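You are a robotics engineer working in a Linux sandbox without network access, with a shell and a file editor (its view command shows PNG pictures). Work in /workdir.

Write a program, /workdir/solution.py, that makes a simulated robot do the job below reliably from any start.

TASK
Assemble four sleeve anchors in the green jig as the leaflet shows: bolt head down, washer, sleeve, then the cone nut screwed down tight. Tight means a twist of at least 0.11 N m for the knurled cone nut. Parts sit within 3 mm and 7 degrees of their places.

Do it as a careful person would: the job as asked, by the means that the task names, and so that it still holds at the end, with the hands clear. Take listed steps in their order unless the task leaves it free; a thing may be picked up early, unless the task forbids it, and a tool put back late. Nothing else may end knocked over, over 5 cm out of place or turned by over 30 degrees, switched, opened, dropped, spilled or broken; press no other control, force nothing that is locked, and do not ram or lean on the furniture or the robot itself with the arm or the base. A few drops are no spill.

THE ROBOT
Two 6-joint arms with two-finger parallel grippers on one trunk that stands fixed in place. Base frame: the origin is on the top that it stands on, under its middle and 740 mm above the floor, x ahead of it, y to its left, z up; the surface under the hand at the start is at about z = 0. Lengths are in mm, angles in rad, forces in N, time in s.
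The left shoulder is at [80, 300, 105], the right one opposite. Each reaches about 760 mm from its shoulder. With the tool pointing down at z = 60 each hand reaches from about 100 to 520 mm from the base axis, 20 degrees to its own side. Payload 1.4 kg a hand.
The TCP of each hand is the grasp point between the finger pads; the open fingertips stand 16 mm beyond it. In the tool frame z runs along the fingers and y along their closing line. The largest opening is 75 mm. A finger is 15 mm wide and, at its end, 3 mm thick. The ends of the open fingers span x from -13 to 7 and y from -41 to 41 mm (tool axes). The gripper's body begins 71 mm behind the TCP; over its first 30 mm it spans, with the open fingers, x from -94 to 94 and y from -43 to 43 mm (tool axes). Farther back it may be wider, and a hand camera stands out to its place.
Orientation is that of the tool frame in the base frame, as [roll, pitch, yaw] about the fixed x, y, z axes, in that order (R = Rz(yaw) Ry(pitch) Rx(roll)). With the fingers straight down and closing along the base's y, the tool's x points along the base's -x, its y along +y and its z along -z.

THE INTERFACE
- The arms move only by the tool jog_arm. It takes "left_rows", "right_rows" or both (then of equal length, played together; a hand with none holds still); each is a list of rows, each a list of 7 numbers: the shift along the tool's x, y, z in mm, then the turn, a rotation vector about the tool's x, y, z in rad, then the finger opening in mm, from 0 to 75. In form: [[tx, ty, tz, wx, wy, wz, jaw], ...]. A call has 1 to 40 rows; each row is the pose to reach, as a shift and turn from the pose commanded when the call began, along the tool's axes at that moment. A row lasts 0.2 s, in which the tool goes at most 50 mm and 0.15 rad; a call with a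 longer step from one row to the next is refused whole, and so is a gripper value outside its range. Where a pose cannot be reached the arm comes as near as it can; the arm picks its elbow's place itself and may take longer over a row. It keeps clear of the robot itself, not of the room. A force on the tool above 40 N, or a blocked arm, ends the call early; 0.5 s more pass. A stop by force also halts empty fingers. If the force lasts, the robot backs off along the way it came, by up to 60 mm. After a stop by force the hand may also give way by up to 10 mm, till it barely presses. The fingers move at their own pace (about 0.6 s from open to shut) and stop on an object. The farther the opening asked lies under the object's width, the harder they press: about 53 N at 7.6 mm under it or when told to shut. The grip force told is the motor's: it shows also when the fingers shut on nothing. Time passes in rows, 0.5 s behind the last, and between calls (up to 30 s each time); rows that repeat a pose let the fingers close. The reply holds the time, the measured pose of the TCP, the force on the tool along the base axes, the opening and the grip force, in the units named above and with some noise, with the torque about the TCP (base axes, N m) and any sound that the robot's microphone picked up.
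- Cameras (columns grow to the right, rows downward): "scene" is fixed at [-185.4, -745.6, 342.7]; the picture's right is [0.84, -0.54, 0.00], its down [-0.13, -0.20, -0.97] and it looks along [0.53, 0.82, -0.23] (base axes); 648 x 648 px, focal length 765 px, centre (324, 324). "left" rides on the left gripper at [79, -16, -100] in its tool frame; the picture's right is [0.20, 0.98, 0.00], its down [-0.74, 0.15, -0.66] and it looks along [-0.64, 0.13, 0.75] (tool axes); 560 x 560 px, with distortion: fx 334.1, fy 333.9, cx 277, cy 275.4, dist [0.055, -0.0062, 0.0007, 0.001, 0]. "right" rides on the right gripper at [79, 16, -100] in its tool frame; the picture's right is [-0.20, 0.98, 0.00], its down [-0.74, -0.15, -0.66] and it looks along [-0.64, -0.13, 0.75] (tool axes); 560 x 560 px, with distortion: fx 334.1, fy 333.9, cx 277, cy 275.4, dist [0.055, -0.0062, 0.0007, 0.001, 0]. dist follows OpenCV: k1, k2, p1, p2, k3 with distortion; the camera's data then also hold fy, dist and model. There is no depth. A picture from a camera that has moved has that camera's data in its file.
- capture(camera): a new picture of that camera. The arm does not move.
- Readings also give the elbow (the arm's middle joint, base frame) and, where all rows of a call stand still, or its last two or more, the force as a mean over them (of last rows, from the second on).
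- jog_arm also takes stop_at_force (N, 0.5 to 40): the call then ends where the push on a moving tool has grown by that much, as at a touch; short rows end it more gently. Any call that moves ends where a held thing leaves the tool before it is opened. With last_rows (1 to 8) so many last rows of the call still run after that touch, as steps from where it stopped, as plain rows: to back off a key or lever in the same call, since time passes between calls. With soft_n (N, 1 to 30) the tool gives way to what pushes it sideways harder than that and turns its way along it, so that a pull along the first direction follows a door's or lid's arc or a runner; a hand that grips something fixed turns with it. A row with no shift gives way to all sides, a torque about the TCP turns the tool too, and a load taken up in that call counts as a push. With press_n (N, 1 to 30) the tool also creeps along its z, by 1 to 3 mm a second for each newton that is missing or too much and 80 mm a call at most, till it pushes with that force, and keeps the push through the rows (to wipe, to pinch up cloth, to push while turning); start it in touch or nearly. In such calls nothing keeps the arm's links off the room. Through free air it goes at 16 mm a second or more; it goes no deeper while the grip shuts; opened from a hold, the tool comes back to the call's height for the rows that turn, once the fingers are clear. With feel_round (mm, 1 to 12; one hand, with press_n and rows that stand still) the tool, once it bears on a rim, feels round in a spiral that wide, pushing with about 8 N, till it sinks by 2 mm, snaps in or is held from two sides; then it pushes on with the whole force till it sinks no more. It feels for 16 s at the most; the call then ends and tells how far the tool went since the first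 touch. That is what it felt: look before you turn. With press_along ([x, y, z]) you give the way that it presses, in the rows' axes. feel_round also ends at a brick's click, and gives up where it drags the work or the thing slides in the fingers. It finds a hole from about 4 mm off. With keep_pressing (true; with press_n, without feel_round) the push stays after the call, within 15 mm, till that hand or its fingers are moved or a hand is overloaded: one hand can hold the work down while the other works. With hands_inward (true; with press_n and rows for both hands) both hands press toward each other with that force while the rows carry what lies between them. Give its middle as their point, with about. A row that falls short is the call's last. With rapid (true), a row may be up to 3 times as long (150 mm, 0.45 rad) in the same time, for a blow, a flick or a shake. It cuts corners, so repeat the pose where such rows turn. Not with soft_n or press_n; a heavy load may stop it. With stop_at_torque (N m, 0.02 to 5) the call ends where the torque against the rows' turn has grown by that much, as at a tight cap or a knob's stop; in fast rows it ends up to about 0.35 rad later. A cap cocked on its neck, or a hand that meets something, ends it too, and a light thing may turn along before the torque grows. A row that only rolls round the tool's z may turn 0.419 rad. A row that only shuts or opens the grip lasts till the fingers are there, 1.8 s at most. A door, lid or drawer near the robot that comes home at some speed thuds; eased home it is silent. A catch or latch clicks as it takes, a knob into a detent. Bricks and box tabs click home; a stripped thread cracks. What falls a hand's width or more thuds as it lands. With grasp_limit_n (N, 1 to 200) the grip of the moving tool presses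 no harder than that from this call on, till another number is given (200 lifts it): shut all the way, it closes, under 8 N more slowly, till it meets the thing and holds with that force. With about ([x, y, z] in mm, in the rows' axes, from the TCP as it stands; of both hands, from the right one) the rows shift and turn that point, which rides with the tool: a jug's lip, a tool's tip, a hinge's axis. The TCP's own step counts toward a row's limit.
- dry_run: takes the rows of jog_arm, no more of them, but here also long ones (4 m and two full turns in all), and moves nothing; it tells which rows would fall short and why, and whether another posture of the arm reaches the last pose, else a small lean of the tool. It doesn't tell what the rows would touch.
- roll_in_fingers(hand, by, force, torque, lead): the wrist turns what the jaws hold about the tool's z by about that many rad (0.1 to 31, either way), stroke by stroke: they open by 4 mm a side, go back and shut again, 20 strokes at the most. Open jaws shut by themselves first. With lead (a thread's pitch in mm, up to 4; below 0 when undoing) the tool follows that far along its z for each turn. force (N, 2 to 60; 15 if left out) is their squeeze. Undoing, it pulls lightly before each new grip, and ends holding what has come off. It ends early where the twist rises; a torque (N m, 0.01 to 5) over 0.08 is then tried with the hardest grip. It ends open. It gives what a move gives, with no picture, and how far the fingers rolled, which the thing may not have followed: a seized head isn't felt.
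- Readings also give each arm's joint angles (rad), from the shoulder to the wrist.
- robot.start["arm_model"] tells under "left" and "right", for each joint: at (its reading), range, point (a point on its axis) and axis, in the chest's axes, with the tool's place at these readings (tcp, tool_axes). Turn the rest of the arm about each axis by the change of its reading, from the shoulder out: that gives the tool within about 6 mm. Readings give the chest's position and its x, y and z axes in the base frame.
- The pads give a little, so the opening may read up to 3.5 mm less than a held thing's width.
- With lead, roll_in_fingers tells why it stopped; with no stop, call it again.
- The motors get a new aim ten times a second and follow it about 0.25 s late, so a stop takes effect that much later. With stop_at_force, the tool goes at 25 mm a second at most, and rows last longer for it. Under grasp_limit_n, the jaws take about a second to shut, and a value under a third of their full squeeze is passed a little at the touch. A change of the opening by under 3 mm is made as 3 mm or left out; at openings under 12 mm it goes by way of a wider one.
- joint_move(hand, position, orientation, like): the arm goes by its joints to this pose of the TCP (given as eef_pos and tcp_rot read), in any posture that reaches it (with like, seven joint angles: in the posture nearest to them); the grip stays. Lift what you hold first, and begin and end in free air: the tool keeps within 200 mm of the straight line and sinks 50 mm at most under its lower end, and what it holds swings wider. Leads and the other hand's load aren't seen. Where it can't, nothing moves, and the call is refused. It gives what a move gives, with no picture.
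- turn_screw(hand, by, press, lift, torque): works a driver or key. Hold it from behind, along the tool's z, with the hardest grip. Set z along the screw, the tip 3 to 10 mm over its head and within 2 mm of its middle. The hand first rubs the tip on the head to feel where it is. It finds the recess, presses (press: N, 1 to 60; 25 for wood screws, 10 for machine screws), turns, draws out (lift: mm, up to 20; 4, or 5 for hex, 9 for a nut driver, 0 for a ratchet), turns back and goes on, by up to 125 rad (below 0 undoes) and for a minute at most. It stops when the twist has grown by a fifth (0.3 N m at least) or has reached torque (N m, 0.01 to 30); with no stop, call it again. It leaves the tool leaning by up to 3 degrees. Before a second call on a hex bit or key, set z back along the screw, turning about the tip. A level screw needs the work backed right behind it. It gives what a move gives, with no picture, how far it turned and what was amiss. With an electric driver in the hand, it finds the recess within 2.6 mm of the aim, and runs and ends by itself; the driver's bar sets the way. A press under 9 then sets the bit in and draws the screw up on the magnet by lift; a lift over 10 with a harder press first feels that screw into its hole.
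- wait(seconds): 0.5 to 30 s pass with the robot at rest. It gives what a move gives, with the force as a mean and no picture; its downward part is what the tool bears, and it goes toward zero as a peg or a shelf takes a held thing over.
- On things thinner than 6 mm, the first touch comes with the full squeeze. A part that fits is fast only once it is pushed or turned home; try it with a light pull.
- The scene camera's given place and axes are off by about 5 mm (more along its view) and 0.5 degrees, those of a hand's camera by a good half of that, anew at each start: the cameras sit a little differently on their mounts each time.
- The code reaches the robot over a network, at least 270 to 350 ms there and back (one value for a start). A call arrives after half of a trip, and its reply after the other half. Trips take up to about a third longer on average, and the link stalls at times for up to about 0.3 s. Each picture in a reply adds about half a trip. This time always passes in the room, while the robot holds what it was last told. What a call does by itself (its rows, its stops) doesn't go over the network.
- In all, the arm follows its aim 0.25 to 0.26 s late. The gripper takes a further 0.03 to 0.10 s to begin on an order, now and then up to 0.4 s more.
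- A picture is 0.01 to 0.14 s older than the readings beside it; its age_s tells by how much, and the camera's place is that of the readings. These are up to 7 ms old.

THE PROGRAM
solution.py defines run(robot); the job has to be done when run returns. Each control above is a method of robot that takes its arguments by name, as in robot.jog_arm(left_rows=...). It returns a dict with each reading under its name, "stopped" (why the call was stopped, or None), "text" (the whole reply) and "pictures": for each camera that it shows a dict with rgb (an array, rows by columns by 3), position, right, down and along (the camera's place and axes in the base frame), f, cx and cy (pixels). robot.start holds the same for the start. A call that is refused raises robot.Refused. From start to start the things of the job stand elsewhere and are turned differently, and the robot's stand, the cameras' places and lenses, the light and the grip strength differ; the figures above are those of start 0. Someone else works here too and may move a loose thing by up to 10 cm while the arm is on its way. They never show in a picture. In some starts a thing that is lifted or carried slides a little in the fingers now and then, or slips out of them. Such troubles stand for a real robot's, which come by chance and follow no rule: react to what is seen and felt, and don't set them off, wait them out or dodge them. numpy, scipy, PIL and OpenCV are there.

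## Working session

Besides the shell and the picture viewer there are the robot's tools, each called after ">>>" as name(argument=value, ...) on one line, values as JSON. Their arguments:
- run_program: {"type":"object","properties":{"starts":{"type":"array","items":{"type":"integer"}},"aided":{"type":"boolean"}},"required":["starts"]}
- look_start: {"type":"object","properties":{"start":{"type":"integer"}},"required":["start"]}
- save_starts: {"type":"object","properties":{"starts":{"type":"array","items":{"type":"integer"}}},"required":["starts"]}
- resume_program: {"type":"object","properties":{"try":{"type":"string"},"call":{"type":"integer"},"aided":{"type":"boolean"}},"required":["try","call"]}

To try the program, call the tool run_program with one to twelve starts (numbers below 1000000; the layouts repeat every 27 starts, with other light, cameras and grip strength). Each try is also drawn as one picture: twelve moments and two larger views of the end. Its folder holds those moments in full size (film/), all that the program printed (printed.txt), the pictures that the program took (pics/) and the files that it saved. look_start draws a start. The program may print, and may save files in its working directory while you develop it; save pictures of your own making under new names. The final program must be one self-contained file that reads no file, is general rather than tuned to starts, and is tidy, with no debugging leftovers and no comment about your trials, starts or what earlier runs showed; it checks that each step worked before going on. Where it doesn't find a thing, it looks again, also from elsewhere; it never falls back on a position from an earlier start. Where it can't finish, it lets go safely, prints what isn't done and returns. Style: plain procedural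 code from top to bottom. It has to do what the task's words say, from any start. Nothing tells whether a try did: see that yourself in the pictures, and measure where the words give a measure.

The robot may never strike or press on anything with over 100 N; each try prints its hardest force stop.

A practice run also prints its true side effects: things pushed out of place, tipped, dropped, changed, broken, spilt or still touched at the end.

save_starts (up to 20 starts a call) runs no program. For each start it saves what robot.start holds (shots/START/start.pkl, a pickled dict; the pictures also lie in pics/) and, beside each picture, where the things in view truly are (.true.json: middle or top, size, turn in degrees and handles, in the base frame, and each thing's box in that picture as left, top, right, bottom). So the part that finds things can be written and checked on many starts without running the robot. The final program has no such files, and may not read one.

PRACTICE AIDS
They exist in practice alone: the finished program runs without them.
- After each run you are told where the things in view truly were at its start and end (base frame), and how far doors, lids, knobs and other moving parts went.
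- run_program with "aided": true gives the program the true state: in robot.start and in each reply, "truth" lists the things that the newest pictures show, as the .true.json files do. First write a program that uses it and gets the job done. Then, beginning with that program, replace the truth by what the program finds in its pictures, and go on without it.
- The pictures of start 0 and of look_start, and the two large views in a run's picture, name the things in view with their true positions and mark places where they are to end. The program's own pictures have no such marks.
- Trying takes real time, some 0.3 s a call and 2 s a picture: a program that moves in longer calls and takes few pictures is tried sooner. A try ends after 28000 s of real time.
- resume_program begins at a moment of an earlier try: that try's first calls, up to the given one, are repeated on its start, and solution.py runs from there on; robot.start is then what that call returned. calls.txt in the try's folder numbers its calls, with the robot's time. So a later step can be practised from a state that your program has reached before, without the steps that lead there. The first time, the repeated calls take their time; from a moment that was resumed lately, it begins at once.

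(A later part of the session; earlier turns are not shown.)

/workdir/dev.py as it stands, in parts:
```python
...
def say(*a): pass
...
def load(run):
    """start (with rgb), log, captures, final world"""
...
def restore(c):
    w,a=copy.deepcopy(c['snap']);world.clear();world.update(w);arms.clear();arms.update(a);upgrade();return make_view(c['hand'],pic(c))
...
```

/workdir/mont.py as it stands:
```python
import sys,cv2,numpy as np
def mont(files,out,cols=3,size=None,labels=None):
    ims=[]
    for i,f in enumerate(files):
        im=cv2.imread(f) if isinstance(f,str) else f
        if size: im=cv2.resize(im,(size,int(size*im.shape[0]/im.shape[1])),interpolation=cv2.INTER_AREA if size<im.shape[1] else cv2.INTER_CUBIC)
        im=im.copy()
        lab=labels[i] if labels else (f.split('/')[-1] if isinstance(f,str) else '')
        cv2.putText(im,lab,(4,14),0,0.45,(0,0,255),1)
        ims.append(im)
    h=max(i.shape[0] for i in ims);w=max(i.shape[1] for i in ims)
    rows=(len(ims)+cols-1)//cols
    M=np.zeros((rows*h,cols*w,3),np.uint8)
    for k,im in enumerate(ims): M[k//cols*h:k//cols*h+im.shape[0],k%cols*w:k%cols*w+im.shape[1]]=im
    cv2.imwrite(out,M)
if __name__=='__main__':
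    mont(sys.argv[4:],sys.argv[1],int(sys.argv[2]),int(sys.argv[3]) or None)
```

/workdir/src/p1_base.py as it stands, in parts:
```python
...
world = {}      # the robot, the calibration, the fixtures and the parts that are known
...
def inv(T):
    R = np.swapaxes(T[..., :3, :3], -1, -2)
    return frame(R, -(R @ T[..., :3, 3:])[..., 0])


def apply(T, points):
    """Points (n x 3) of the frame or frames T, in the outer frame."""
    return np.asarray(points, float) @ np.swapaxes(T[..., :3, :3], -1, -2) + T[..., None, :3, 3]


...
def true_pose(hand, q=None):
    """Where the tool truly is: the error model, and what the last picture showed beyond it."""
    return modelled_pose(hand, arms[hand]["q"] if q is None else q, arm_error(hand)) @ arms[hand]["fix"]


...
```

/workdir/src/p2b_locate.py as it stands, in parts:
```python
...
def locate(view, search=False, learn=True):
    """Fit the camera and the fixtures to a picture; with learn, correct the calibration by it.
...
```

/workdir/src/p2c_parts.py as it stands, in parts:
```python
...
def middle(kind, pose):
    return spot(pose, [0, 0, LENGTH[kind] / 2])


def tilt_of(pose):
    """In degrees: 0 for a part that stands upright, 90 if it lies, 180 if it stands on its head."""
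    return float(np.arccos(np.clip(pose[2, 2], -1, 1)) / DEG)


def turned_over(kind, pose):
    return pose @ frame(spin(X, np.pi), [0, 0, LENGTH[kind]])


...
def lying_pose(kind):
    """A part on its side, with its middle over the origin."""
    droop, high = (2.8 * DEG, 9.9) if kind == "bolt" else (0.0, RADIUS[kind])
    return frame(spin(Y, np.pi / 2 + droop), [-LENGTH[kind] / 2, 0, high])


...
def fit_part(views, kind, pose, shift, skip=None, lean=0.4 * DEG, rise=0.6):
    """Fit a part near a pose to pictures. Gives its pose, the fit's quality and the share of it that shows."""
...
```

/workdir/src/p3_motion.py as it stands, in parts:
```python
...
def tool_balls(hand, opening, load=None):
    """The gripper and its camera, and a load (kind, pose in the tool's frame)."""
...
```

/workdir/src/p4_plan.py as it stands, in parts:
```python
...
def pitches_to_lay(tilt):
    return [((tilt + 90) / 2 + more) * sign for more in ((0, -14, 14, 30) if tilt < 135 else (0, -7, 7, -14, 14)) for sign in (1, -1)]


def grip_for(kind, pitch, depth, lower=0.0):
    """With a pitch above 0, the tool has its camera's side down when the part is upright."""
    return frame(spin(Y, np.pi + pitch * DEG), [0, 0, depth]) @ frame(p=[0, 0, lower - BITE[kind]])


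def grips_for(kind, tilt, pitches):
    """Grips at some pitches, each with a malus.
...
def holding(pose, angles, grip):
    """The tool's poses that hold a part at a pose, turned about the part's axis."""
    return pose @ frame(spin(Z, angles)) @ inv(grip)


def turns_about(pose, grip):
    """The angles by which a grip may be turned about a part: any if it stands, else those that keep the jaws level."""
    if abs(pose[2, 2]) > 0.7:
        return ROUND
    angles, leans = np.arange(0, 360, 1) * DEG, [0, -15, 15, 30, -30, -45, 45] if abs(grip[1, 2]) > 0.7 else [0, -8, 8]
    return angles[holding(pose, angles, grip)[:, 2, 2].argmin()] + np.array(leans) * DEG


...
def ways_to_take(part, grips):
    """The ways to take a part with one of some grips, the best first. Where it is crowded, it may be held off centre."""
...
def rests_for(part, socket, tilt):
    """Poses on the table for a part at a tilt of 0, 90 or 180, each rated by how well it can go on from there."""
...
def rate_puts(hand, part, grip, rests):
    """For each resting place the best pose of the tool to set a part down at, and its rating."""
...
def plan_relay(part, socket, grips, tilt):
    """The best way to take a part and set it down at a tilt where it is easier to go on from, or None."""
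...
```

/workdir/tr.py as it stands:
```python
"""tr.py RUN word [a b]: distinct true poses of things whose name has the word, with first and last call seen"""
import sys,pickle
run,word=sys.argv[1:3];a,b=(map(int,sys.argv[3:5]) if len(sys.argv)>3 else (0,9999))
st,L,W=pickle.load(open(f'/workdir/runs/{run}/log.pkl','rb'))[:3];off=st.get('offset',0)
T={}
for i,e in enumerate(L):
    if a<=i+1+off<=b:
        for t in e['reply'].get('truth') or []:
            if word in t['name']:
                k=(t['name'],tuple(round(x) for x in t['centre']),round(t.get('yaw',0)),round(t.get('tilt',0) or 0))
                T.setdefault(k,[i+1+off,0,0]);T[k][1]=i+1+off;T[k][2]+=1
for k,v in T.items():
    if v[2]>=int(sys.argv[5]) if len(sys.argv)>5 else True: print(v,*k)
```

>>> run_program(starts=[10,12,13,14,16,17,18,20,21,23], aided=true)

```text
start 10: the program ran to its end; ended at 1678 s after 699 calls; force stops 0; side effects: none; picture: runs/018_start10/film.png
truly, at the start (base frame, mm): anchor jig middle [236.0, 163.0, 14.0], turned -172.0 degrees; hex bolt middle [288.0, 584.0, 52.0], turned -97.0 degrees; broad washer middle [224.0, 592.0, 23.0], turned -97.0 degrees; hex bolt middle [281.0, 527.0, 52.0], turned -97.0 degrees; broad washer middle [218.0, 535.0, 23.0], turned -97.0 degrees; anchor sleeve middle [292.0, -1.0, 41.0], turned -90.0 degrees; hex bolt middle [274.0, 471.0, 52.0], turned -97.0 degrees; broad washer middle [211.0, 479.0, 23.0], turned -97.0 degrees; anchor sleeve middle [222.0, -23.0, 41.0], turned 176.0 degrees; hex bolt middle [267.0, 414.0, 52.0], turned -97.0 degrees; broad washer middle [204.0, 422.0, 23.0], turned -97.0 degrees; anchor sleeve middle [270.0, -67.0, 41.0], turned -115.0 degrees; knurled cone nut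 middle [243.0, 17.0, 22.0], turned -33.0 degrees; knurled cone nut middle [336.0, -40.0, 10.0], turned 48.0 degrees; knurled cone nut middle [274.0, 55.0, 22.0], turned -128.0 degrees; knurled cone nut middle [258.0, -159.0, 9.0], turned 1.0 degrees
truly, at the end (base frame, mm): anchor jig middle [236.0, 163.0, 14.0], turned -172.0 degrees; broad washer middle [310.0, 173.0, 30.0], turned -81.0 degrees; anchor sleeve middle [310.0, 173.0, 61.0], turned -61.0 degrees; hex bolt middle [261.0, 166.0, 60.0], turned -116.0 degrees; broad washer middle [260.0, 166.0, 30.0], turned -124.0 degrees; anchor sleeve middle [212.0, 160.0, 61.0], turned -179.0 degrees; hex bolt middle [211.0, 160.0, 60.0], turned -116.0 degrees; broad washer middle [212.0, 159.0, 30.0], turned -124.0 degrees; anchor sleeve middle [161.0, 153.0, 61.0], turned -179.0 degrees; hex bolt middle [162.0, 153.0, 60.0], turned -117.0 degrees; broad washer middle [162.0, 153.0, 30.0], turned -167.0 degrees; anchor sleeve middle [261.0, 167.0, 61.0], turned -109.0 degrees; knurled cone nut middle [211.0, 160.0, 100.0], turned -127.0 degrees; knurled cone nut middle [261.0, 166.0, 100.0], turned -127.0 degrees; knurled cone nut middle [162.0, 153.0, 100.0], turned 33.0 degrees; knurled cone nut middle [310.0, 173.0, 100.0], turned 9.0 degrees
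trouble: the bolt has left the fingers
trouble: the bolt has left the fingers
trouble: the arm did not get there: there is no clear way
trouble: the sleeve has left the fingers
trouble: the sleeve is not where it was
anchor 1 is done, tightened to 0.20 N m
anchor 2 is done, tightened to 0.20 N m
anchor 3 is done, tightened to 0.20 N m
anchor 4 is done, tightened to 0.20 N m
cpu 148 calls 697

start 12: the program ran to its end; ended at 2001 s after 799 calls; force stops 0; side effects: none; picture: runs/018_start12/film.png
truly, at the start (base frame, mm): anchor jig middle [193.0, 25.0, 14.0], turned 177.0 degrees; hex bolt middle [297.0, 369.0, 52.0], turned -86.0 degrees; broad washer middle [233.0, 364.0, 23.0], turned -86.0 degrees; anchor sleeve middle [159.0, -152.0, 9.0], turned -90.0 degrees; hex bolt middle [301.0, 312.0, 52.0], turned -86.0 degrees; broad washer middle [237.0, 307.0, 23.0], turned -86.0 degrees; anchor sleeve middle [227.0, -384.0, 9.0], turned 0.0 degrees; hex bolt middle [305.0, 255.0, 52.0], turned -86.0 degrees; broad washer middle [241.0, 251.0, 23.0], turned -86.0 degrees; anchor sleeve middle [366.0, -267.0, 9.0], turned -90.0 degrees; hex bolt middle [310.0, 199.0, 52.0], turned -86.0 degrees; broad washer middle [246.0, 194.0, 23.0], turned -86.0 degrees; anchor sleeve middle [338.0, -157.0, 29.0], turned -65.0 degrees; knurled cone nut middle [249.0, -135.0, 22.0], turned -173.0 degrees; knurled cone nut middle [186.0, -218.0, 9.0], turned -90.0 degrees; knurled cone nut middle [336.0, -211.0, 10.0], turned -159.0 degrees
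truly, at the end (base frame, mm): anchor jig middle [193.0, 25.0, 14.0], turned 177.0 degrees; hex bolt middle [268.0, 21.0, 60.0], turned 172.0 degrees; broad washer middle [268.0, 21.0, 30.0], turned -98.0 degrees; anchor sleeve middle [218.0, 23.0, 61.0], turned 39.0 degrees; hex bolt middle [218.0, 24.0, 60.0], turned -68.0 degrees; broad washer middle [219.0, 24.0, 30.0], turned -157.0 degrees; anchor sleeve middle [168.0, 27.0, 61.0], turned 27.0 degrees; hex bolt middle [168.0, 26.0, 60.0], turned -67.0 degrees; broad washer middle [168.0, 27.0, 30.0], turned 172.0 degrees; anchor sleeve middle [118.0, 29.0, 61.0], turned 134.0 degrees; hex bolt middle [118.0, 29.0, 60.0], turned -126.0 degrees; broad washer middle [118.0, 29.0, 30.0], turned -136.0 degrees; anchor sleeve middle [268.0, 21.0, 61.0], turned -84.0 degrees; knurled cone nut middle [118.0, 29.0, 100.0], turned 39.0 degrees; knurled cone nut middle [268.0, 21.0, 100.0], turned -50.0 degrees; knurled cone nut middle [168.0, 27.0, 100.0], turned -167.0 degrees
trouble: the washer has left the fingers
trouble: the sleeve has left the fingers
trouble: the nut has left the fingers
anchor 1 is done, tightened to 0.20 N m
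anchor 2 is done, tightened to 0.20 N m
anchor 3 is done, tightened to 0.20 N m
anchor 4 is done, tightened to 0.20 N m
cpu 229 calls 796

start 13: the program ran to its end; ended at 1371 s after 549 calls; force stops 0; side effects: none; picture: runs/018_start13/film.png
truly, at the start (base frame, mm): anchor jig middle [258.0, 102.0, 14.0], turned 145.0 degrees; hex bolt middle [327.0, 493.0, 52.0], turned -92.0 degrees; broad washer middle [263.0, 496.0, 23.0], turned -92.0 degrees; anchor sleeve middle [210.0, -111.0, 41.0], turned -52.0 degrees; hex bolt middle [325.0, 436.0, 52.0], turned -92.0 degrees; broad washer middle [261.0, 439.0, 23.0], turned -92.0 degrees; anchor sleeve middle [205.0, -43.0, 41.0], turned 97.0 degrees; hex bolt middle [322.0, 379.0, 52.0], turned -92.0 degrees; broad washer middle [258.0, 382.0, 23.0], turned -92.0 degrees; anchor sleeve middle [294.0, -70.0, 41.0], turned 42.0 degrees; hex bolt middle [320.0, 322.0, 52.0], turned -92.0 degrees; broad washer middle [256.0, 325.0, 23.0], turned -92.0 degrees; anchor sleeve middle [265.0, -246.0, 41.0], turned 9.0 degrees; knurled cone nut middle [338.0, -77.0, 10.0], turned -37.0 degrees; knurled cone nut middle [310.0, -209.0, 22.0], turned 75.0 degrees; knurled cone nut middle [338.0, -33.0, 10.0], turned 123.0 degrees
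truly, at the end (base frame, mm): anchor jig middle [258.0, 102.0, 14.0], turned 145.0 degrees; hex bolt middle [319.0, 59.0, 60.0], turned -159.0 degrees; broad washer middle [320.0, 59.0, 30.0], turned -86.0 degrees; anchor sleeve middle [278.0, 87.0, 61.0], turned 14.0 degrees; hex bolt middle [278.0, 88.0, 60.0], turned -39.0 degrees; broad washer middle [278.0, 88.0, 30.0], turned -163.0 degrees; anchor sleeve middle [196.0, 146.0, 61.0], turned 145.0 degrees; hex bolt middle [238.0, 116.0, 60.0], turned -39.0 degrees; broad washer middle [238.0, 116.0, 30.0], turned -150.0 degrees; anchor sleeve middle [238.0, 116.0, 61.0], turned 10.0 degrees; hex bolt middle [197.0, 145.0, 60.0], turned -99.0 degrees; broad washer middle [196.0, 145.0, 30.0], turned 149.0 degrees; anchor sleeve middle [319.0, 59.0, 61.0], turned 10.0 degrees; knurled cone nut middle [238.0, 116.0, 100.0], turned 116.0 degrees; knurled cone nut middle [319.0, 59.0, 100.0], turned -17.0 degrees; knurled cone nut middle [197.0, 145.0, 100.0], turned -80.0 degrees
anchor 1 is done, tightened to 0.20 N m
anchor 2 is done, tightened to 0.20 N m
anchor 3 is done, tightened to 0.20 N m
anchor 4 is done, tightened to 0.20 N m
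cpu 96 calls 548

start 14: the program ran to its end; ended at 1553 s after 616 calls; force stops 0; side effects: none; picture: runs/018_start14/film.png
truly, at the start (base frame, mm): anchor jig middle [229.0, 133.0, 14.0], turned 88.0 degrees; hex bolt middle [296.0, 469.0, 52.0], turned -98.0 degrees; broad washer middle [233.0, 478.0, 23.0], turned -98.0 degrees; hex bolt middle [288.0, 413.0, 52.0], turned -98.0 degrees; broad washer middle [225.0, 422.0, 23.0], turned -98.0 degrees; anchor sleeve middle [314.0, -133.0, 41.0], turned 104.0 degrees; hex bolt middle [280.0, 356.0, 52.0], turned -98.0 degrees; broad washer middle [217.0, 366.0, 23.0], turned -98.0 degrees; anchor sleeve middle [275.0, -35.0, 41.0], turned 66.0 degrees; hex bolt middle [272.0, 300.0, 52.0], turned -98.0 degrees; broad washer middle [208.0, 309.0, 23.0], turned -98.0 degrees; anchor sleeve middle [273.0, -195.0, 41.0], turned 77.0 degrees; knurled cone nut middle [256.0, -235.0, 22.0], turned 150.0 degrees; knurled cone nut middle [314.0, -239.0, 22.0], turned -164.0 degrees; hex bolt board middle [252.0, 389.0, 14.0], turned -98.0 degrees; sleeve board middle [260.0, -130.0, 15.0], turned -90.0 degrees
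truly, at the end (base frame, mm): anchor jig middle [229.0, 133.0, 14.0], turned 88.0 degrees; hex bolt middle [227.0, 58.0, 60.0], turned -35.0 degrees; broad washer middle [229.0, 108.0, 30.0], turned -160.0 degrees; anchor sleeve middle [230.0, 157.0, 61.0], turned 175.0 degrees; hex bolt middle [228.0, 108.0, 60.0], turned -36.0 degrees; broad washer middle [229.0, 157.0, 30.0], turned 43.0 degrees; anchor sleeve middle [228.0, 108.0, 61.0], turned 169.0 degrees; hex bolt middle [230.0, 158.0, 60.0], turned -94.0 degrees; broad washer middle [227.0, 58.0, 30.0], turned 145.0 degrees; anchor sleeve middle [231.0, 209.0, 61.0], turned 21.0 degrees; hex bolt middle [231.0, 208.0, 60.0], turned -155.0 degrees; broad washer middle [231.0, 208.0, 30.0], turned 172.0 degrees; anchor sleeve middle [227.0, 57.0, 61.0], turned 163.0 degrees; knurled cone nut middle [230.0, 158.0, 100.0], turned 102.0 degrees; knurled cone nut middle [228.0, 108.0, 100.0], turned -24.0 degrees; knurled cone nut middle [231.0, 208.0, 100.0], turned -1.0 degrees
trouble: the washer has left the fingers
trouble: the washer has left the fingers
trouble: the washer has left the fingers
trouble: the sleeve has left the fingers
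anchor 1 is done, tightened to 0.20 N m
anchor 2 is done, tightened to 0.20 N m
anchor 3 is done, tightened to 0.20 N m
anchor 4 is done, tightened to 0.20 N m
cpu 140 calls 613

start 16: the program ran to its end; ended at 1558 s after 654 calls; force stops 0; side effects: none; picture: runs/018_start16/film.png
truly, at the start (base frame, mm): anchor jig middle [201.0, 158.0, 14.0], turned -155.0 degrees; hex bolt middle [309.0, 490.0, 52.0], turned -103.0 degrees; broad washer middle [246.0, 505.0, 23.0], turned -103.0 degrees; anchor sleeve middle [164.0, -52.0, 9.0], turned 86.0 degrees; hex bolt middle [295.0, 434.0, 52.0], turned -103.0 degrees; broad washer middle [233.0, 449.0, 23.0], turned -103.0 degrees; anchor sleeve middle [227.0, -173.0, 41.0], turned -87.0 degrees; hex bolt middle [282.0, 379.0, 52.0], turned -103.0 degrees; broad washer middle [220.0, 394.0, 23.0], turned -103.0 degrees; anchor sleeve middle [331.0, -60.0, 29.0], turned 107.0 degrees; hex bolt middle [269.0, 323.0, 52.0], turned -103.0 degrees; broad washer middle [207.0, 338.0, 23.0], turned -103.0 degrees; anchor sleeve middle [299.0, -293.0, 9.0], turned -178.0 degrees; knurled cone nut middle [256.0, -62.0, 22.0], turned 102.0 degrees; knurled cone nut middle [307.0, -162.0, 22.0], turned -159.0 degrees; knurled cone nut middle [259.0, -151.0, 22.0], turned -94.0 degrees
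truly, at the end (base frame, mm): anchor jig middle [201.0, 158.0, 14.0], turned -155.0 degrees; broad washer middle [269.0, 190.0, 30.0], turned -79.0 degrees; anchor sleeve middle [268.0, 190.0, 61.0], turned 52.0 degrees; hex bolt middle [224.0, 169.0, 60.0], turned -159.0 degrees; broad washer middle [223.0, 169.0, 30.0], turned -134.0 degrees; anchor sleeve middle [178.0, 147.0, 61.0], turned 23.0 degrees; hex bolt middle [178.0, 147.0, 60.0], turned -157.0 degrees; broad washer middle [178.0, 148.0, 30.0], turned -148.0 degrees; anchor sleeve middle [132.0, 127.0, 61.0], turned 128.0 degrees; hex bolt middle [133.0, 126.0, 60.0], turned -98.0 degrees; broad washer middle [133.0, 126.0, 30.0], turned -170.0 degrees; anchor sleeve middle [223.0, 169.0, 61.0], turned 43.0 degrees; knurled cone nut middle [133.0, 126.0, 100.0], turned -9.0 degrees; knurled cone nut middle [224.0, 169.0, 100.0], turned 168.0 degrees; knurled cone nut middle [178.0, 147.0, 100.0], turned 155.0 degrees; knurled cone nut middle [269.0, 190.0, 100.0], turned 180.0 degrees
trouble: the washer has left the fingers
trouble: the nut is not where it was
anchor 1 is done, tightened to 0.20 N m
anchor 2 is done, tightened to 0.20 N m
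anchor 3 is done, tightened to 0.20 N m
anchor 4 is done, tightened to 0.20 N m
cpu 132 calls 653

start 17: the program ran to its end; ended at 800 s after 155 calls; force stops 0; side effects: none; picture: runs/018_start17/film.png
truly, at the start (base frame, mm): anchor jig middle [214.0, 136.0, 14.0], turned -49.0 degrees; hex bolt middle [279.0, 466.0, 52.0], turned -93.0 degrees; broad washer middle [215.0, 469.0, 23.0], turned -93.0 degrees; anchor sleeve middle [271.0, -254.0, 29.0], turned 83.0 degrees; hex bolt middle [277.0, 409.0, 52.0], turned -93.0 degrees; broad washer middle [213.0, 412.0, 23.0], turned -93.0 degrees; anchor sleeve middle [316.0, -58.0, 41.0], turned -80.0 degrees; hex bolt middle [274.0, 352.0, 52.0], turned -93.0 degrees; broad washer middle [210.0, 355.0, 23.0], turned -93.0 degrees; hex bolt middle [272.0, 295.0, 52.0], turned -93.0 degrees; broad washer middle [208.0, 298.0, 23.0], turned -93.0 degrees; anchor sleeve middle [272.0, -84.0, 41.0], turned 76.0 degrees; knurled cone nut middle [181.0, -93.0, 9.0], turned -86.0 degrees; knurled cone nut middle [337.0, -207.0, 10.0], turned -133.0 degrees; knurled cone nut middle [340.0, -159.0, 10.0], turned -133.0 degrees; hex bolt board middle [244.0, 382.0, 14.0], turned -93.0 degrees
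truly, at the end (base frame, mm): anchor jig middle [214.0, 136.0, 14.0], turned -49.0 degrees; hex bolt middle [280.0, 488.0, 46.0], turned -93.0 degrees; broad washer middle [215.0, 469.0, 23.0], turned -93.0 degrees; anchor sleeve middle [271.0, -254.0, 29.0], turned 83.0 degrees; hex bolt middle [277.0, 432.0, 46.0], turned -94.0 degrees; broad washer middle [213.0, 412.0, 23.0], turned -93.0 degrees; anchor sleeve middle [316.0, -58.0, 41.0], turned -80.0 degrees; hex bolt middle [275.0, 375.0, 46.0], turned -93.0 degrees; broad washer middle [210.0, 355.0, 23.0], turned -93.0 degrees; anchor sleeve middle [335.0, -104.0, 29.0], turned -86.0 degrees; hex bolt middle [283.0, 323.0, 34.0], turned -14.0 degrees; broad washer middle [208.0, 298.0, 23.0], turned -93.0 degrees; anchor sleeve middle [272.0, -84.0, 41.0], turned 76.0 degrees; knurled cone nut middle [250.0, -148.0, 22.0], turned -142.0 degrees; knurled cone nut middle [181.0, -93.0, 9.0], turned -86.0 degrees; knurled cone nut middle [337.0, -207.0, 10.0], turned -133.0 degrees
trouble: the bolt has left the fingers
trouble: the bolt is not where it was
        ~~~~~~~~~~^^^^^^^^^^^^^^^^^^^^^^^^^^^^^^^^^^^^^^^^^^^^^^^^^^^^^^^^^^^^^^^^
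ValueError: operands could not be broadcast together with shapes (3,) (36,) 

cpu 498 calls 154

start 18: the program ran to its end; ended at 1550 s after 620 calls; force stops 0; side effects: none; picture: runs/018_start18/film.png
truly, at the start (base frame, mm): anchor jig middle [194.0, 117.0, 14.0], turned -114.0 degrees; anchor sleeve middle [318.0, -76.0, 41.0], turned 65.0 degrees; hex bolt middle [262.0, 415.0, 52.0], turned -93.0 degrees; anchor sleeve middle [262.0, -181.0, 41.0], turned 169.0 degrees; hex bolt middle [259.0, 358.0, 52.0], turned -93.0 degrees; broad washer middle [195.0, 361.0, 23.0], turned -93.0 degrees; anchor sleeve middle [340.0, -202.0, 29.0], turned 76.0 degrees; hex bolt middle [256.0, 301.0, 52.0], turned -93.0 degrees; broad washer middle [192.0, 305.0, 23.0], turned -93.0 degrees; anchor sleeve middle [203.0, -113.0, 41.0], turned -48.0 degrees; knurled cone nut middle [228.0, -44.0, 22.0], turned -90.0 degrees; knurled cone nut middle [249.0, -94.0, 22.0], turned 154.0 degrees; knurled cone nut middle [316.0, -113.0, 22.0], turned 117.0 degrees; knurled cone nut middle [281.0, -258.0, 9.0], turned -3.0 degrees; anchor leaflet middle [495.0, 131.0, 133.0], turned -102.0 degrees; hex bolt board middle [229.0, 388.0, 14.0], turned -93.0 degrees
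truly, at the end (base frame, mm): anchor jig middle [194.0, 117.0, 14.0], turned -114.0 degrees; hex bolt middle [224.0, 186.0, 60.0], turned -178.0 degrees; broad washer middle [224.0, 186.0, 30.0], turned 172.0 degrees; anchor sleeve middle [184.0, 95.0, 61.0], turned 99.0 degrees; hex bolt middle [204.0, 140.0, 60.0], turned -177.0 degrees; broad washer middle [204.0, 140.0, 30.0], turned 81.0 degrees; anchor sleeve middle [205.0, 139.0, 61.0], turned -139.0 degrees; hex bolt middle [184.0, 94.0, 60.0], turned -58.0 degrees; broad washer middle [184.0, 94.0, 30.0], turned 98.0 degrees; anchor sleeve middle [224.0, 185.0, 61.0], turned 78.0 degrees; broad washer middle [163.0, 49.0, 30.0], turned -107.0 degrees; anchor sleeve middle [163.0, 48.0, 61.0], turned 42.0 degrees; knurled cone nut middle [164.0, 48.0, 100.0], turned 156.0 degrees; knurled cone nut middle [184.0, 94.0, 100.0], turned -5.0 degrees; knurled cone nut middle [204.0, 140.0, 100.0], turned 91.0 degrees; knurled cone nut middle [224.0, 186.0, 100.0], turned 81.0 degrees
trouble: the washer has left the fingers
trouble: the washer has left the fingers
trouble: the nut is not where it was
anchor 1 is done, tightened to 0.20 N m
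anchor 2 is done, tightened to 0.20 N m
anchor 3 is done, tightened to 0.20 N m
anchor 4 is done, tightened to 0.20 N m
cpu 118 calls 618

start 20: the program ran to its end; ended at 506 s after 239 calls; force stops 0; side effects: none; picture: runs/018_start20/film.png
truly, at the start (base frame, mm): anchor jig middle [268.0, 83.0, 14.0], turned -122.0 degrees; hex bolt middle [282.0, 410.0, 52.0], turned -104.0 degrees; broad washer middle [220.0, 426.0, 23.0], turned -104.0 degrees; anchor sleeve middle [361.0, -133.0, 9.0], turned -91.0 degrees; hex bolt middle [268.0, 355.0, 52.0], turned -104.0 degrees; broad washer middle [206.0, 370.0, 23.0], turned -104.0 degrees; anchor sleeve middle [304.0, -189.0, 41.0], turned 6.0 degrees; hex bolt middle [254.0, 299.0, 52.0], turned -104.0 degrees; broad washer middle [192.0, 315.0, 23.0], turned -104.0 degrees; anchor sleeve middle [291.0, -110.0, 41.0], turned -172.0 degrees; hex bolt middle [240.0, 244.0, 52.0], turned -104.0 degrees; broad washer middle [178.0, 260.0, 23.0], turned -104.0 degrees; anchor sleeve middle [301.0, -243.0, 41.0], turned -45.0 degrees; knurled cone nut middle [205.0, -118.0, 22.0], turned -179.0 degrees; knurled cone nut middle [320.0, -311.0, 9.0], turned 6.0 degrees; knurled cone nut middle [243.0, -100.0, 22.0], turned 32.0 degrees
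truly, at the end (base frame, mm): anchor jig middle [268.0, 83.0, 14.0], turned -122.0 degrees; hex bolt middle [307.0, 147.0, 60.0], turned 179.0 degrees; broad washer middle [304.0, 293.0, 2.0], turned -55.0 degrees; anchor sleeve middle [361.0, -133.0, 9.0], turned -91.0 degrees; hex bolt middle [281.0, 104.0, 60.0], turned 180.0 degrees; broad washer middle [281.0, 104.0, 30.0], turned -42.0 degrees; anchor sleeve middle [304.0, -189.0, 41.0], turned 6.0 degrees; hex bolt middle [255.0, 62.0, 60.0], turned 117.0 degrees; broad washer middle [255.0, 62.0, 30.0], turned -88.0 degrees; anchor sleeve middle [291.0, -110.0, 41.0], turned -172.0 degrees; hex bolt middle [228.0, 20.0, 60.0], turned -61.0 degrees; broad washer middle [228.0, 20.0, 30.0], turned -87.0 degrees; anchor sleeve middle [301.0, -243.0, 41.0], turned -45.0 degrees; knurled cone nut middle [205.0, -118.0, 22.0], turned -179.0 degrees; knurled cone nut middle [320.0, -311.0, 9.0], turned 6.0 degrees; knurled cone nut middle [243.0, -100.0, 22.0], turned 32.0 degrees
trouble: the bolt has left the fingers
trouble: the fingers missed the bolt
trouble: the washer has left the fingers
on.Rotation.from_matrix
ValueError: Non-positive determinant (left-handed or null coordinate frame) in rotation matrix 0: [[0. 0. 0.]
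 [0. 0. 0.]
 [0. 0. 0.]].

cpu 100 calls 237

start 21: the program ran to its end; ended at 2144 s after 900 calls; force stops 0; side effects: none; picture: runs/018_start21/film.png
truly, at the start (base frame, mm): anchor jig middle [255.0, 93.0, 14.0], turned 4.0 degrees; hex bolt middle [300.0, 483.0, 52.0], turned -96.0 degrees; broad washer middle [236.0, 489.0, 23.0], turned -96.0 degrees; anchor sleeve middle [358.0, -250.0, 9.0], turned 84.0 degrees; hex bolt middle [294.0, 426.0, 52.0], turned -96.0 degrees; broad washer middle [230.0, 433.0, 23.0], turned -96.0 degrees; anchor sleeve middle [254.0, -60.0, 41.0], turned -77.0 degrees; hex bolt middle [288.0, 369.0, 52.0], turned -96.0 degrees; broad washer middle [224.0, 376.0, 23.0], turned -96.0 degrees; anchor sleeve middle [331.0, -35.0, 29.0], turned 12.0 degrees; hex bolt middle [282.0, 313.0, 52.0], turned -96.0 degrees; broad washer middle [218.0, 319.0, 23.0], turned -96.0 degrees; anchor sleeve middle [364.0, -132.0, 9.0], turned 90.0 degrees; knurled cone nut middle [333.0, -183.0, 10.0], turned -60.0 degrees; knurled cone nut middle [178.0, -114.0, 9.0], turned 95.0 degrees; knurled cone nut middle [273.0, -260.0, 9.0], turned 1.0 degrees
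truly, at the end (base frame, mm): anchor jig middle [255.0, 93.0, 14.0], turned 3.0 degrees; hex bolt middle [330.0, 97.0, 60.0], turned 3.0 degrees; broad washer middle [280.0, 94.0, 30.0], turned 145.0 degrees; anchor sleeve middle [331.0, 97.0, 61.0], turned -86.0 degrees; hex bolt middle [280.0, 95.0, 60.0], turned -120.0 degrees; broad washer middle [330.0, 97.0, 30.0], turned -143.0 degrees; anchor sleeve middle [180.0, 88.0, 61.0], turned -71.0 degrees; hex bolt middle [230.0, 91.0, 60.0], turned -60.0 degrees; broad washer middle [230.0, 91.0, 30.0], turned -91.0 degrees; anchor sleeve middle [229.0, 92.0, 61.0], turned 60.0 degrees; hex bolt middle [180.0, 88.0, 60.0], turned -121.0 degrees; broad washer middle [180.0, 88.0, 30.0], turned 177.0 degrees; anchor sleeve middle [279.0, 94.0, 61.0], turned -63.0 degrees; knurled cone nut middle [226.0, 187.0, 10.0], turned -54.0 degrees; knurled cone nut middle [230.0, 91.0, 100.0], turned 112.0 degrees; knurled cone nut middle [280.0, 95.0, 100.0], turned -179.0 degrees
trouble: the washer has left the fingers
trouble: the washer has left the fingers
trouble: the washer has left the fingers
trouble: the nut has left the fingers
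trouble: the nut points the other way
trouble: the nut points the other way
anchor 1 is done, tightened to 0.20 N m
anchor 2 is done, tightened to 0.20 N m
anchor 3 is done, tightened to 0.20 N m
anchor 4 is not done: it has no nut
cpu 292 calls 894

start 23: the program ran to its end; ended at 1607 s after 664 calls; force stops 0; side effects: none; picture: runs/018_start23/film.png
truly, at the start (base frame, mm): anchor jig middle [250.0, 119.0, 14.0], turned 15.0 degrees; hex bolt middle [278.0, 428.0, 52.0], turned -88.0 degrees; broad washer middle [214.0, 426.0, 23.0], turned -88.0 degrees; anchor sleeve middle [237.0, -118.0, 41.0], turned -60.0 degrees; hex bolt middle [280.0, 371.0, 52.0], turned -88.0 degrees; broad washer middle [216.0, 369.0, 23.0], turned -88.0 degrees; anchor sleeve middle [359.0, -285.0, 9.0], turned 90.0 degrees; hex bolt middle [281.0, 314.0, 52.0], turned -88.0 degrees; broad washer middle [217.0, 312.0, 23.0], turned -88.0 degrees; anchor sleeve middle [264.0, -254.0, 41.0], turned 100.0 degrees; hex bolt middle [283.0, 257.0, 52.0], turned -88.0 degrees; broad washer middle [219.0, 255.0, 23.0], turned -88.0 degrees; anchor sleeve middle [339.0, -222.0, 29.0], turned -108.0 degrees; knurled cone nut middle [311.0, -167.0, 22.0], turned -155.0 degrees; knurled cone nut middle [226.0, -174.0, 22.0], turned -130.0 degrees; knurled cone nut middle [241.0, -305.0, 10.0], turned 89.0 degrees
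truly, at the end (base frame, mm): anchor jig middle [250.0, 119.0, 14.0], turned 15.0 degrees; hex bolt middle [323.0, 138.0, 60.0], turned -108.0 degrees; broad washer middle [322.0, 138.0, 30.0], turned 38.0 degrees; anchor sleeve middle [177.0, 100.0, 61.0], turned -28.0 degrees; hex bolt middle [274.0, 125.0, 60.0], turned -48.0 degrees; broad washer middle [274.0, 125.0, 30.0], turned -145.0 degrees; anchor sleeve middle [322.0, 139.0, 61.0], turned 68.0 degrees; hex bolt middle [226.0, 113.0, 60.0], turned -49.0 degrees; broad washer middle [225.0, 113.0, 30.0], turned -22.0 degrees; anchor sleeve middle [275.0, 126.0, 61.0], turned 143.0 degrees; hex bolt middle [177.0, 100.0, 60.0], turned -110.0 degrees; broad washer middle [177.0, 99.0, 30.0], turned -167.0 degrees; anchor sleeve middle [225.0, 113.0, 61.0], turned 29.0 degrees; knurled cone nut middle [274.0, 125.0, 100.0], turned -24.0 degrees; knurled cone nut middle [177.0, 100.0, 100.0], turned -134.0 degrees; knurled cone nut middle [226.0, 113.0, 100.0], turned 70.0 degrees
trouble: the sleeve has left the fingers
trouble: the nut has left the fingers
anchor 1 is done, tightened to 0.20 N m
anchor 2 is done, tightened to 0.20 N m
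anchor 3 is done, tightened to 0.20 N m
anchor 4 is done, tightened to 0.20 N m
cpu 197 calls 661
```

```bash
cd /workdir; export OMP_NUM_THREADS=1; grep -vE "usual|stock" runs/018_start17/say.txt | cut -c1-170 | sed -n '9,75p'; python tr.py 018_start17 "hex bolt" 0 999 1 | head -30
```

```text
[32 117s] survey 13 [ 207.1   137.74   -0.85  233.97  384.3    -1.6   256.26 -127.78   -1.56] [('bolt', 263.0, 298.0, 53.0), ('bolt', 269.0, 469.0, 52.0), ('bolt', 265.0,
[32 117s] TAKE left bolt [263. 298.  53.] pitch 0 rating 1.98 
[35 127s] check bolt ['rack'] [] [ 0.33 -0.3   0.01] 0.73 0.62
[36 130s] settle 0 [-0.23 -0.73  1.3 ]
[37 132s] shut 10.7 [-0.43 -0.97  0.83] [-0.8 -0.2  0.2]
[39 134s] grip [-0.33 -0.16 -0.18] [ 0.1  -0.35 -1.33] 0.77 open 10.7
[39 134s] SEAT left bolt 0 1.85
[39 134s] INJECT bolt 2 14
[40 141s] TROUBLE the bolt has left the fingers
[51 171s] doubt bolt 0.33 2.7 -0.87 [178. 173.  62.]
[55 199s] doubt bolt 0.78 3.3 -0.01 [273. 326.  34.]
[55 199s] TAKE left bolt [264. 355.  53.] pitch 0 rating 1.98 
[57 204s] check bolt ['rack'] [] [-1.37 -1.73 -0.18] 0.41 0.62
[57 204s] TROUBLE the bolt is not where it was
[67 239s] doubt bolt 0.69 3.1 0.62 [266. 432.  44.]
[71 270s] doubt bolt 0.82 2.9 0.69 [264. 377.  47.]
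[83 345s] doubt bolt 0.47 4.1 -0.17 [273. 502.  36.]
[87 373s] doubt bolt 0.66 2.3 0.62 [269. 489.  42.]
[91 409s] doubt bolt 0.49 3.3 -0.05 [267. 429.  36.]
[99 478s] doubt bolt 0.43 3.4 -0.05 [267. 448.  36.]
[154 800s] Traceback (most recent call last):
  File "solution.py", line 2269, in run
    else: _run(_Robot(robot))
          ~~~~^^^^^^^^^^^^^^^
  File "solution.py", line 2209, in run
    assemble(robot.Refused)
    ~~~~~~~~^^^^^^^^^^^^^^^
  File "solution.py", line 2194, in assemble
    advance(*job, world["troubles"] % 3 < 2)
    ~~~~~~~^^^^^^^^^^^^^^^^^^^^^^^^^^^^^^^^^
  File "solution.py", line 2161, in advance
    plan = plan_move(loose, socket)
  File "solution.py", line 1706, in plan_move
    plan = plan_seating(part, socket)
  File "solution.py", line 1636, in plan_seating
    plan = chosen(way, np.minimum(way["ratings"], seats + min(way["ratings"].max() - 1.9, 0) / 3))
                       ~~~~~~~~~~^^^^^^^^^^^^^^^^^^^^^^^^^^^^^^^^^^^^^^^^^^^^^^^^^^^^^^^^^^^^^^^^
ValueError: operands could not be broadcast together with shapes (3,) (36,) 

[1, 39, 39] hex bolt (279, 466, 52) -93 0
[1, 39, 39] hex bolt (277, 409, 52) -93 0
[1, 39, 39] hex bolt (274, 352, 52) -93 0
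[1, 37, 37] hex bolt (272, 295, 52) -93 0
[1, 18, 9] hex bolt board (244, 382, 14) -93 0
[38, 39, 2] hex bolt (273, 296, 87) -93 0
[40, 154, 115] hex bolt (280, 488, 46) -93 45
[40, 154, 115] hex bolt (277, 432, 46) -94 47
[40, 154, 115] hex bolt (275, 375, 46) -93 46
[40, 154, 115] hex bolt (283, 323, 34) -14 90
```

```bash
cd /workdir; export OMP_NUM_THREADS=1; grep -vE "usual|stock" runs/018_start20/say.txt | cut -c1-150 | tail -32 | grep -v "^ *[~^]*$"; grep -E "TAKE|PUT|SEAT|TROUBLE|INJECT|stray|doubt|check nut" runs/018_start21/say.txt | cut -c1-120 | tail -48
```

```text
[237 506s] sits washer [ 0.02 -0.25 -0.64] 0.2 0.72 1.52
[237 506s] sits bolt [-0.33  0.01 -0.81] 0.3 0.72 1.99
[237 506s] Traceback (most recent call last):
  File "solution.py", line 2269, in run
    else: _run(_Robot(robot))
  File "solution.py", line 2209, in run
    assemble(robot.Refused)
  File "solution.py", line 2188, in assemble
    search_parts(views, near)
  File "solution.py", line 2064, in search_parts
    doubts = [(kind, pose) for kind in KINDS for pose in find_parts(views, kind, fresh)[:3]]
  File "solution.py", line 1106, in find_parts
    before, doubts = count_of(kind), find_strays(views, kind, fresh)
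  File "solution.py", line 1091, in find_strays
    flat = np.abs(gap(pose, laid_flat(kind, pose))[:3]).max() < 3.5
  File "solution.py", line 80, in gap
    turn = rotvec(B[..., :3, :3] @ np.swapaxes(A[..., :3, :3], -1, -2))
  File "solution.py", line 40, in rotvec
    return Rotation.from_matrix(np.array(R).reshape(-1, 3, 3)).as_rotvec().reshape(R.shape[:-2] + (3,))
  File "scipy/spatial/transform/_rotation.pyx", line 1143, in scipy.spatial.transform._rotation.Rotation.from_matrix
ValueError: Non-positive determinant (left-handed or null coordinate frame) in rotation matrix 0: [[0. 0. 0.]
 [0. 0. 0.]
 [0. 0. 0.]].
[736 1771s] check nut ['jig', 'board', 'rack'] [] [-0.12 -0.04 -0.25] 0.76 1.05
[736 1771s] TAKE left nut [379. -90.  10.] pitch -160 rating -0.01 relay
[739 1789s] check nut ['board'] [] [ 1.23 -2.57  0.07] 0.67 1.05
[741 1792s] check nut ['board'] [] [ 0.03 -0.38  0.04] 0.68 1.05
[746 1800s] PUT left nut [380. -90.  10.] 180 -0.01
[752 1809s] check nut ['board'] [] [-0.34  0.01  0.01] 0.71 1.05
[752 1809s] TAKE left nut [380. -91.  10.] pitch -140 rating -0.01 relay
[754 1818s] check nut [] [] [ 0.06 -0.65 -0.05] 0.72 1.05
[756 1820s] check nut [] [] [-0.41  2.36 -0.24] 0.71 1.05
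[760 1827s] PUT left nut [380. -90.  10.] 180 -0.01
[767 1837s] check nut ['board'] [] [ 1.05 -0.89  0.58] 0.72 1.05
[767 1837s] TAKE left nut [382. -93.  11.] pitch -140 rating -0.01 relay
[769 1845s] check nut [] [] [-1.28 -0.66 -0.15] 0.72 1.05
[771 1848s] check nut [] [] [-0.11  2.29 -0.35] 0.69 1.04
[777 1857s] PUT left nut [380. -90.  10.] 180 -0.01
[784 1868s] check nut ['board'] [] [ 1.48 -0.53  0.37] 0.7 1.04
[784 1868s] TAKE right nut [382. -92.  10.] pitch 140 rating -0.01 relay
[787 1884s] check nut ['board', 'jig'] [] [-0.5  -0.29 -0.02] 0.52 0.68
[789 1886s] check nut ['board'] [] [ -0.03  -0.24 -19.98] 0.58 0.57
[789 1886s] TROUBLE the nut points the other way
[795 1899s] TAKE left nut [382. -93.  10.] pitch 24 rating 1.78 
[798 1913s] check nut ['board'] [] [-0.22 -0.58 20.08] 0.64 1.05
[798 1913s] TROUBLE the nut points the other way
[813 1954s] TAKE left nut [381. -93.  10.] pitch -140 rating -0.01 relay
[816 1973s] check nut ['board'] [] [ 0.59 -0.33  0.06] 0.69 1.05
[818 1976s] check nut ['board'] [] [-0.14 -0.05  0.25] 0.76 1.05
[822 1982s] PUT left nut [330. 190.  10.] 180 -0.01
[829 1996s] check nut ['jig', 'board'] [] [0.25 0.78 0.41] 0.76 1.05
[829 1996s] TAKE left nut [329. 189.  10.] pitch -140 rating -0.01 relay
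[831 2008s] check nut ['jig'] [] [ 0.51  1.04 -0.11] 0.72 1.05
[833 2010s] check nut ['jig'] [] [-0.07  0.09 -0.01] 0.7 1.04
[837 2017s] PUT left nut [390. 220.  10.] 180 -0.02
[844 2029s] check nut ['jig', 'board'] [] [0.44 0.61 0.26] 0.65 1.04
[844 2029s] TAKE left nut [390. 220.  10.] pitch -160 rating -0.01 relay
[846 2038s] check nut ['jig', 'board'] [] [-0.26  0.9  -0.03] 0.7 1.05
[848 2040s] check nut ['jig', 'board'] [] [-0.41  0.31 -0.07] 0.65 1.05
[852 2047s] PUT left nut [380. 340.  10.] 180 -0.01
[859 2061s] check nut ['rack'] [] [ 0.18 -0.32 -0.03] 0.68 1.05
[859 2061s] TAKE left nut [379. 339.  10.] pitch 180 rating -0.01 relay
[861 2074s] check nut ['rack', 'jig'] [] [-0.42 -0.74 -0.01] 0.67 1.05
[863 2077s] check nut ['rack'] [] [ 0.43 -0.    0.01] 0.66 1.05
[867 2083s] PUT left nut [220. 250.  10.] 180 -0.02
[874 2095s] check nut ['jig', 'rack'] [] [-0.13  0.85 -0.08] 0.65 1.05
[874 2095s] TAKE left nut [219. 252.  10.] pitch 180 rating -0.01 relay
[876 2107s] check nut ['rack', 'jig'] [] [-0.1   0.04 -0.05] 0.59 1.05
[878 2109s] check nut ['rack', 'jig'] [] [ 0.17 -0.05 -0.01] 0.65 1.05
[882 2116s] PUT left nut [230. 190.  10.] 180 -0.01
[889 2127s] check nut ['rack', 'jig'] [] [-0.1  -0.32 -0.09] 0.66 1.05
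```

```bash
cd /workdir; export OMP_NUM_THREADS=1; grep -E "TAKE|PUT|TROUBLE|INJECT|stray|doubt" runs/018_start21/say.txt | cut -c1-100 | awk -F'[][ ]' '$2>590 && $2<740'; cat > t45.py <<'E'
exec(open('dev.py').read())
def pitch(g): return 'END' if abs(g[1,2])>.7 else round(np.degrees(np.arctan2(-g[0,2],-g[2,2])))
st,L,caps,W=load('018_start21')
for k in (831,):
    c=[c for c in caps if c['call']>=k][0];v=restore(c);world['ceiling']=0.;world['troubles']=0
    p=[p for p in world['parts'] if p['socket'] is None][0];print(p['rested'],middle('nut',p['pose']),tilt_of(p['pose']))
    g=grips_for('nut',180,pitches_to_lay(180));ways=ways_to_take(p,g);print([(w['hand'],pitch(w['grip']),w['ratings'].max().round(2)) for w in ways[:8]])
    rests=rests_for(p,3,90);print(rests['ratings'].max())
    for w in ways[:4]: print(rate_puts(w['hand'],p,w['grip'],rests)[1].max())
    pl=plan_relay(p,3,g,90);print(pl and pl['rating'])
E
python t45.py
```

```text
[627 1527s] TAKE left nut [348. -49.  10.] pitch -160 rating -0.06 relay
[636 1547s] PUT left nut [380. -90.  10.] 180 -0.06
[643 1560s] TAKE left nut [379. -88.  10.] pitch -140 rating -0.01 relay
[651 1578s] PUT left nut [380. -90.  10.] 180 -0.01
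[653 1581s] INJECT nut 2 9
[657 1590s] TAKE left nut [380. -90.  10.] pitch -140 rating -0.01 relay
[665 1607s] PUT left nut [380. -90.  10.] 180 -0.01
[672 1619s] TAKE right nut [380. -91.  10.] pitch -140 rating -0.01 relay
[682 1646s] PUT right nut [380. -90.  10.] 180 -0.01
[689 1659s] TAKE left nut [378. -89.  10.] pitch -160 rating -0.01 relay
[698 1688s] PUT left nut [380. -90.  10.] 180 -0.01
[700 1691s] INJECT nut 3 9
[704 1700s] TAKE left nut [378. -90.  10.] pitch -160 rating -0.01 relay
[712 1717s] PUT left nut [380. -90.  10.] 180 -0.01
[719 1728s] TAKE right nut [380. -90.  10.] pitch -140 rating -0.01 relay
[729 1758s] PUT right nut [380. -90.  10.] 180 -0.01
[736 1771s] TAKE left nut [379. -90.  10.] pitch -160 rating -0.01 relay
[180, 180, 180, 180, 180, 180, 180, 180, 180, 180, 180] [329.33 188.75  10.41] 179.9709828280721
[('right', -135, np.float64(1.86)), ('left', -135, np.float64(1.85)), ('right', -135, np.float64(1.84)), ('left', -135, np.float64(1.84)), ('right', -135, np.float64(1.83)), ('left', -135, np.float64(1.83)), ('left', -142, np.float64(1.8)), ('right', -142, np.float64(1.8))]
1.8701937597548015
-9.0
-9.0
-9.0
-9.0
None
```

```bash
cd /workdir; export OMP_NUM_THREADS=1; cat > t45.py <<'E'
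exec(open('dev.py').read())
st,L,caps,W=load('018_start21')
c=[c for c in caps if c['call']>=831][0];v=restore(c);world['ceiling']=0.;world['troubles']=0
p=[p for p in world['parts'] if p['socket'] is None][0]
def low(T,op=30):
    b=tool_balls('left',op);z=apply(T,b[:,:3])[:,2]-b[:,3];return round(z.min(),1),b[z.argmin(),[0,2]].round()
for pitch in (-114,-121,-128,-135,-142,135,142,149,156):
  for depth,lower in ((10.5,3),(13,3),(13,0),(13,6)):
    g=grip_for('nut',pitch,depth,lower);up=turned_over('nut',np.eye(4));ly=lying_pose('nut')
    print(pitch,depth,lower,low(up@inv(g)),low(holding(ly,turns_about(ly,g)[0],g)))
E
python t45.py | sed 's/np.float64//g;s/array//g'
```

```text
-114 10.5 3 ((-35.5), ([  81., -103.])) ((3.6), ([-6., 14.]))
-114 13 3 ((-34.5), ([  81., -103.])) ((5.9), ([-6., 14.]))
-114 13 0 ((-37.5), ([  81., -103.])) ((5.9), ([-6., 14.]))
-114 13 6 ((-31.5), ([  81., -103.])) ((5.9), ([-6., 14.]))
-121 10.5 3 ((-18.6), ([  81., -103.])) ((3.1), ([-6., 14.]))
-121 13 3 ((-17.3), ([  81., -103.])) ((5.2), ([-6., 14.]))
-121 13 0 ((-20.3), ([  81., -103.])) ((5.2), ([-6., 14.]))
-121 13 6 ((-14.3), ([  81., -103.])) ((5.2), ([-6., 14.]))
-128 10.5 3 ((-1.6), ([  81., -103.])) ((2.7), ([-6., 14.]))
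-128 13 3 ((-0.1), ([  81., -103.])) ((4.7), ([-6., 14.]))
-128 13 0 ((-3.1), ([  81., -103.])) ((4.7), ([-6., 14.]))
-128 13 6 ((2.9), ([  81., -103.])) ((4.7), ([-6., 14.]))
-135 10.5 3 ((4.2), ([ 5., 14.])) ((-7.3), ([-82., -61.]))
-135 13 3 ((6.0), ([ 5., 14.])) ((-5.5), ([-82., -61.]))
-135 13 0 ((3.0), ([ 5., 14.])) ((-5.5), ([-82., -61.]))
-135 13 6 ((9.0), ([ 5., 14.])) ((-5.5), ([-82., -61.]))
-142 10.5 3 ((4.4), ([ 5., 14.])) ((-20.4), ([-82., -61.]))
-142 13 3 ((6.4), ([ 5., 14.])) ((-18.9), ([-82., -61.]))
-142 13 0 ((3.4), ([ 5., 14.])) ((-18.9), ([-82., -61.]))
-142 13 6 ((9.4), ([ 5., 14.])) ((-18.9), ([-82., -61.]))
135 10.5 3 ((-6.4), ([-82., -61.])) ((3.4), ([ 5., 14.]))
135 13 3 ((-4.7), ([-82., -61.])) ((5.1), ([ 5., 14.]))
135 13 0 ((-7.7), ([-82., -61.])) ((5.1), ([ 5., 14.]))
135 13 6 ((-1.7), ([-82., -61.])) ((5.1), ([ 5., 14.]))
142 10.5 3 ((3.5), ([-6., 14.])) ((-2.4), ([  81., -103.]))
142 13 3 ((5.5), ([-6., 14.])) ((-0.9), ([  81., -103.]))
142 13 0 ((2.5), ([-6., 14.])) ((-0.9), ([  81., -103.]))
142 13 6 ((8.5), ([-6., 14.])) ((-0.9), ([  81., -103.]))
149 10.5 3 ((3.9), ([-6., 14.])) ((-19.4), ([  81., -103.]))
149 13 3 ((6.1), ([-6., 14.])) ((-18.2), ([  81., -103.]))
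149 13 0 ((3.1), ([-6., 14.])) ((-18.2), ([  81., -103.]))
149 13 6 ((9.1), ([-6., 14.])) ((-18.2), ([  81., -103.]))
156 10.5 3 ((4.4), ([-6., 14.])) ((-36.3), ([  81., -103.]))
156 13 3 ((6.7), ([-6., 14.])) ((-35.3), ([  81., -103.]))
156 13 0 ((3.7), ([-6., 14.])) ((-35.3), ([  81., -103.]))
156 13 6 ((9.7), ([-6., 14.])) ((-35.3), ([  81., -103.]))
```

```bash
cd /workdir; export OMP_NUM_THREADS=1; cat > t47.py <<'E'
exec(open('dev.py').read())
import re
rows=[]
for run in sys.argv[1:]:
    st,L,caps,W=load(run);calls=[int(m) for m in re.findall(r'\[(\d+) \d+s\] check nut',open(f'runs/{run}/say.txt').read())]
    for c in caps:
        if c['call'] not in calls: continue
        v=restore(c);locate(v,learn=False);tcp=true_pose(c['hand'])[:3,3]
        ps=[p for p in world['parts'] if p['kind']=='nut' and p['socket'] is None and p['pose'] is not None]
        if not ps: continue
        p=min(ps,key=lambda p:np.linalg.norm(p['pose'][:2,3]-tcp[:2]))
        a=fit_part([v],'nut',p['pose'],2.,p);b=fit_part([v],'nut',turned_over('nut',a[0]),1.5,p)
        rows.append((round(tilt_of(p['pose'])/90),a[1],b[1],a[2]))
R=np.array(rows)
for t in (0,1,2):
    r=R[(R[:,0]==t)&(R[:,3]>.5)];print(t,len(r),'margin',np.percentile(r[:,1]-r[:,2],[0,2,5,10,25,50,75,95]),'good',np.percentile(r[:,1],[0,5,50]))
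E
(python t47.py 018_start21 018_start12 018_start23 017_start8 017_start7 > /tmp/o1.txt & python t47.py 018_start10 018_start16 018_start18 017_start9 017_start19 017_start5 017_start15 > /tmp/o2.txt; wait); cat /tmp/o1.txt /tmp/o2.txt
```

```text
0 57 margin [-0.23  0.01  0.22  0.25  0.34  0.4   0.45  0.51] good [0.34 0.65 0.78]
1 23 margin [0.13 0.13 0.14 0.17 0.19 0.25 0.28 0.33] good [0.56 0.62 0.77]
2 47 margin [-0.03 -0.02  0.07  0.21  0.25  0.29  0.33  0.38] good [0.52 0.58 0.68]
0 73 margin [0.   0.2  0.25 0.29 0.35 0.39 0.45 0.5 ] good [0.18 0.72 0.79]
1 17 margin [0.03 0.07 0.14 0.17 0.19 0.23 0.25 0.36] good [0.32 0.59 0.79]Traceback (most recent call last):
  File "/workdir/t47.py", line 16, in <module>
    r=R[(R[:,0]==t)&(R[:,3]>.5)];print(t,len(r),'margin',np.percentile(r[:,1]-r[:,2],[0,2,5,10,25,50,75,95]),'good',np.percentile(r[:,1],[0,5,50]))
                                                         ~~~~~~~~~~~~~^^^^^^^^^^^^^^^^^^^^^^^^^^^^^^^^^^^^^^
    return _quantile_unchecked(
        a, q, axis, out, overwrite_input, method, keepdims, weights)
    return _ureduce(a,
                    func=_quantile_ureduce_func,
    ...<5 lines>...
                    overwrite_input=overwrite_input,
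                    method=method)
    r = func(a, **kwargs)
    result = _quantile(arr,
                       quantiles=q,
    ...<2 lines>...
                       out=out,
                       weights=wgt)
    slices_having_nans = np.isnan(arr[-1, ...])
                                  ~~~^^^^^^^^^
IndexError: index -1 is out of bounds for axis 0 with size 0
```

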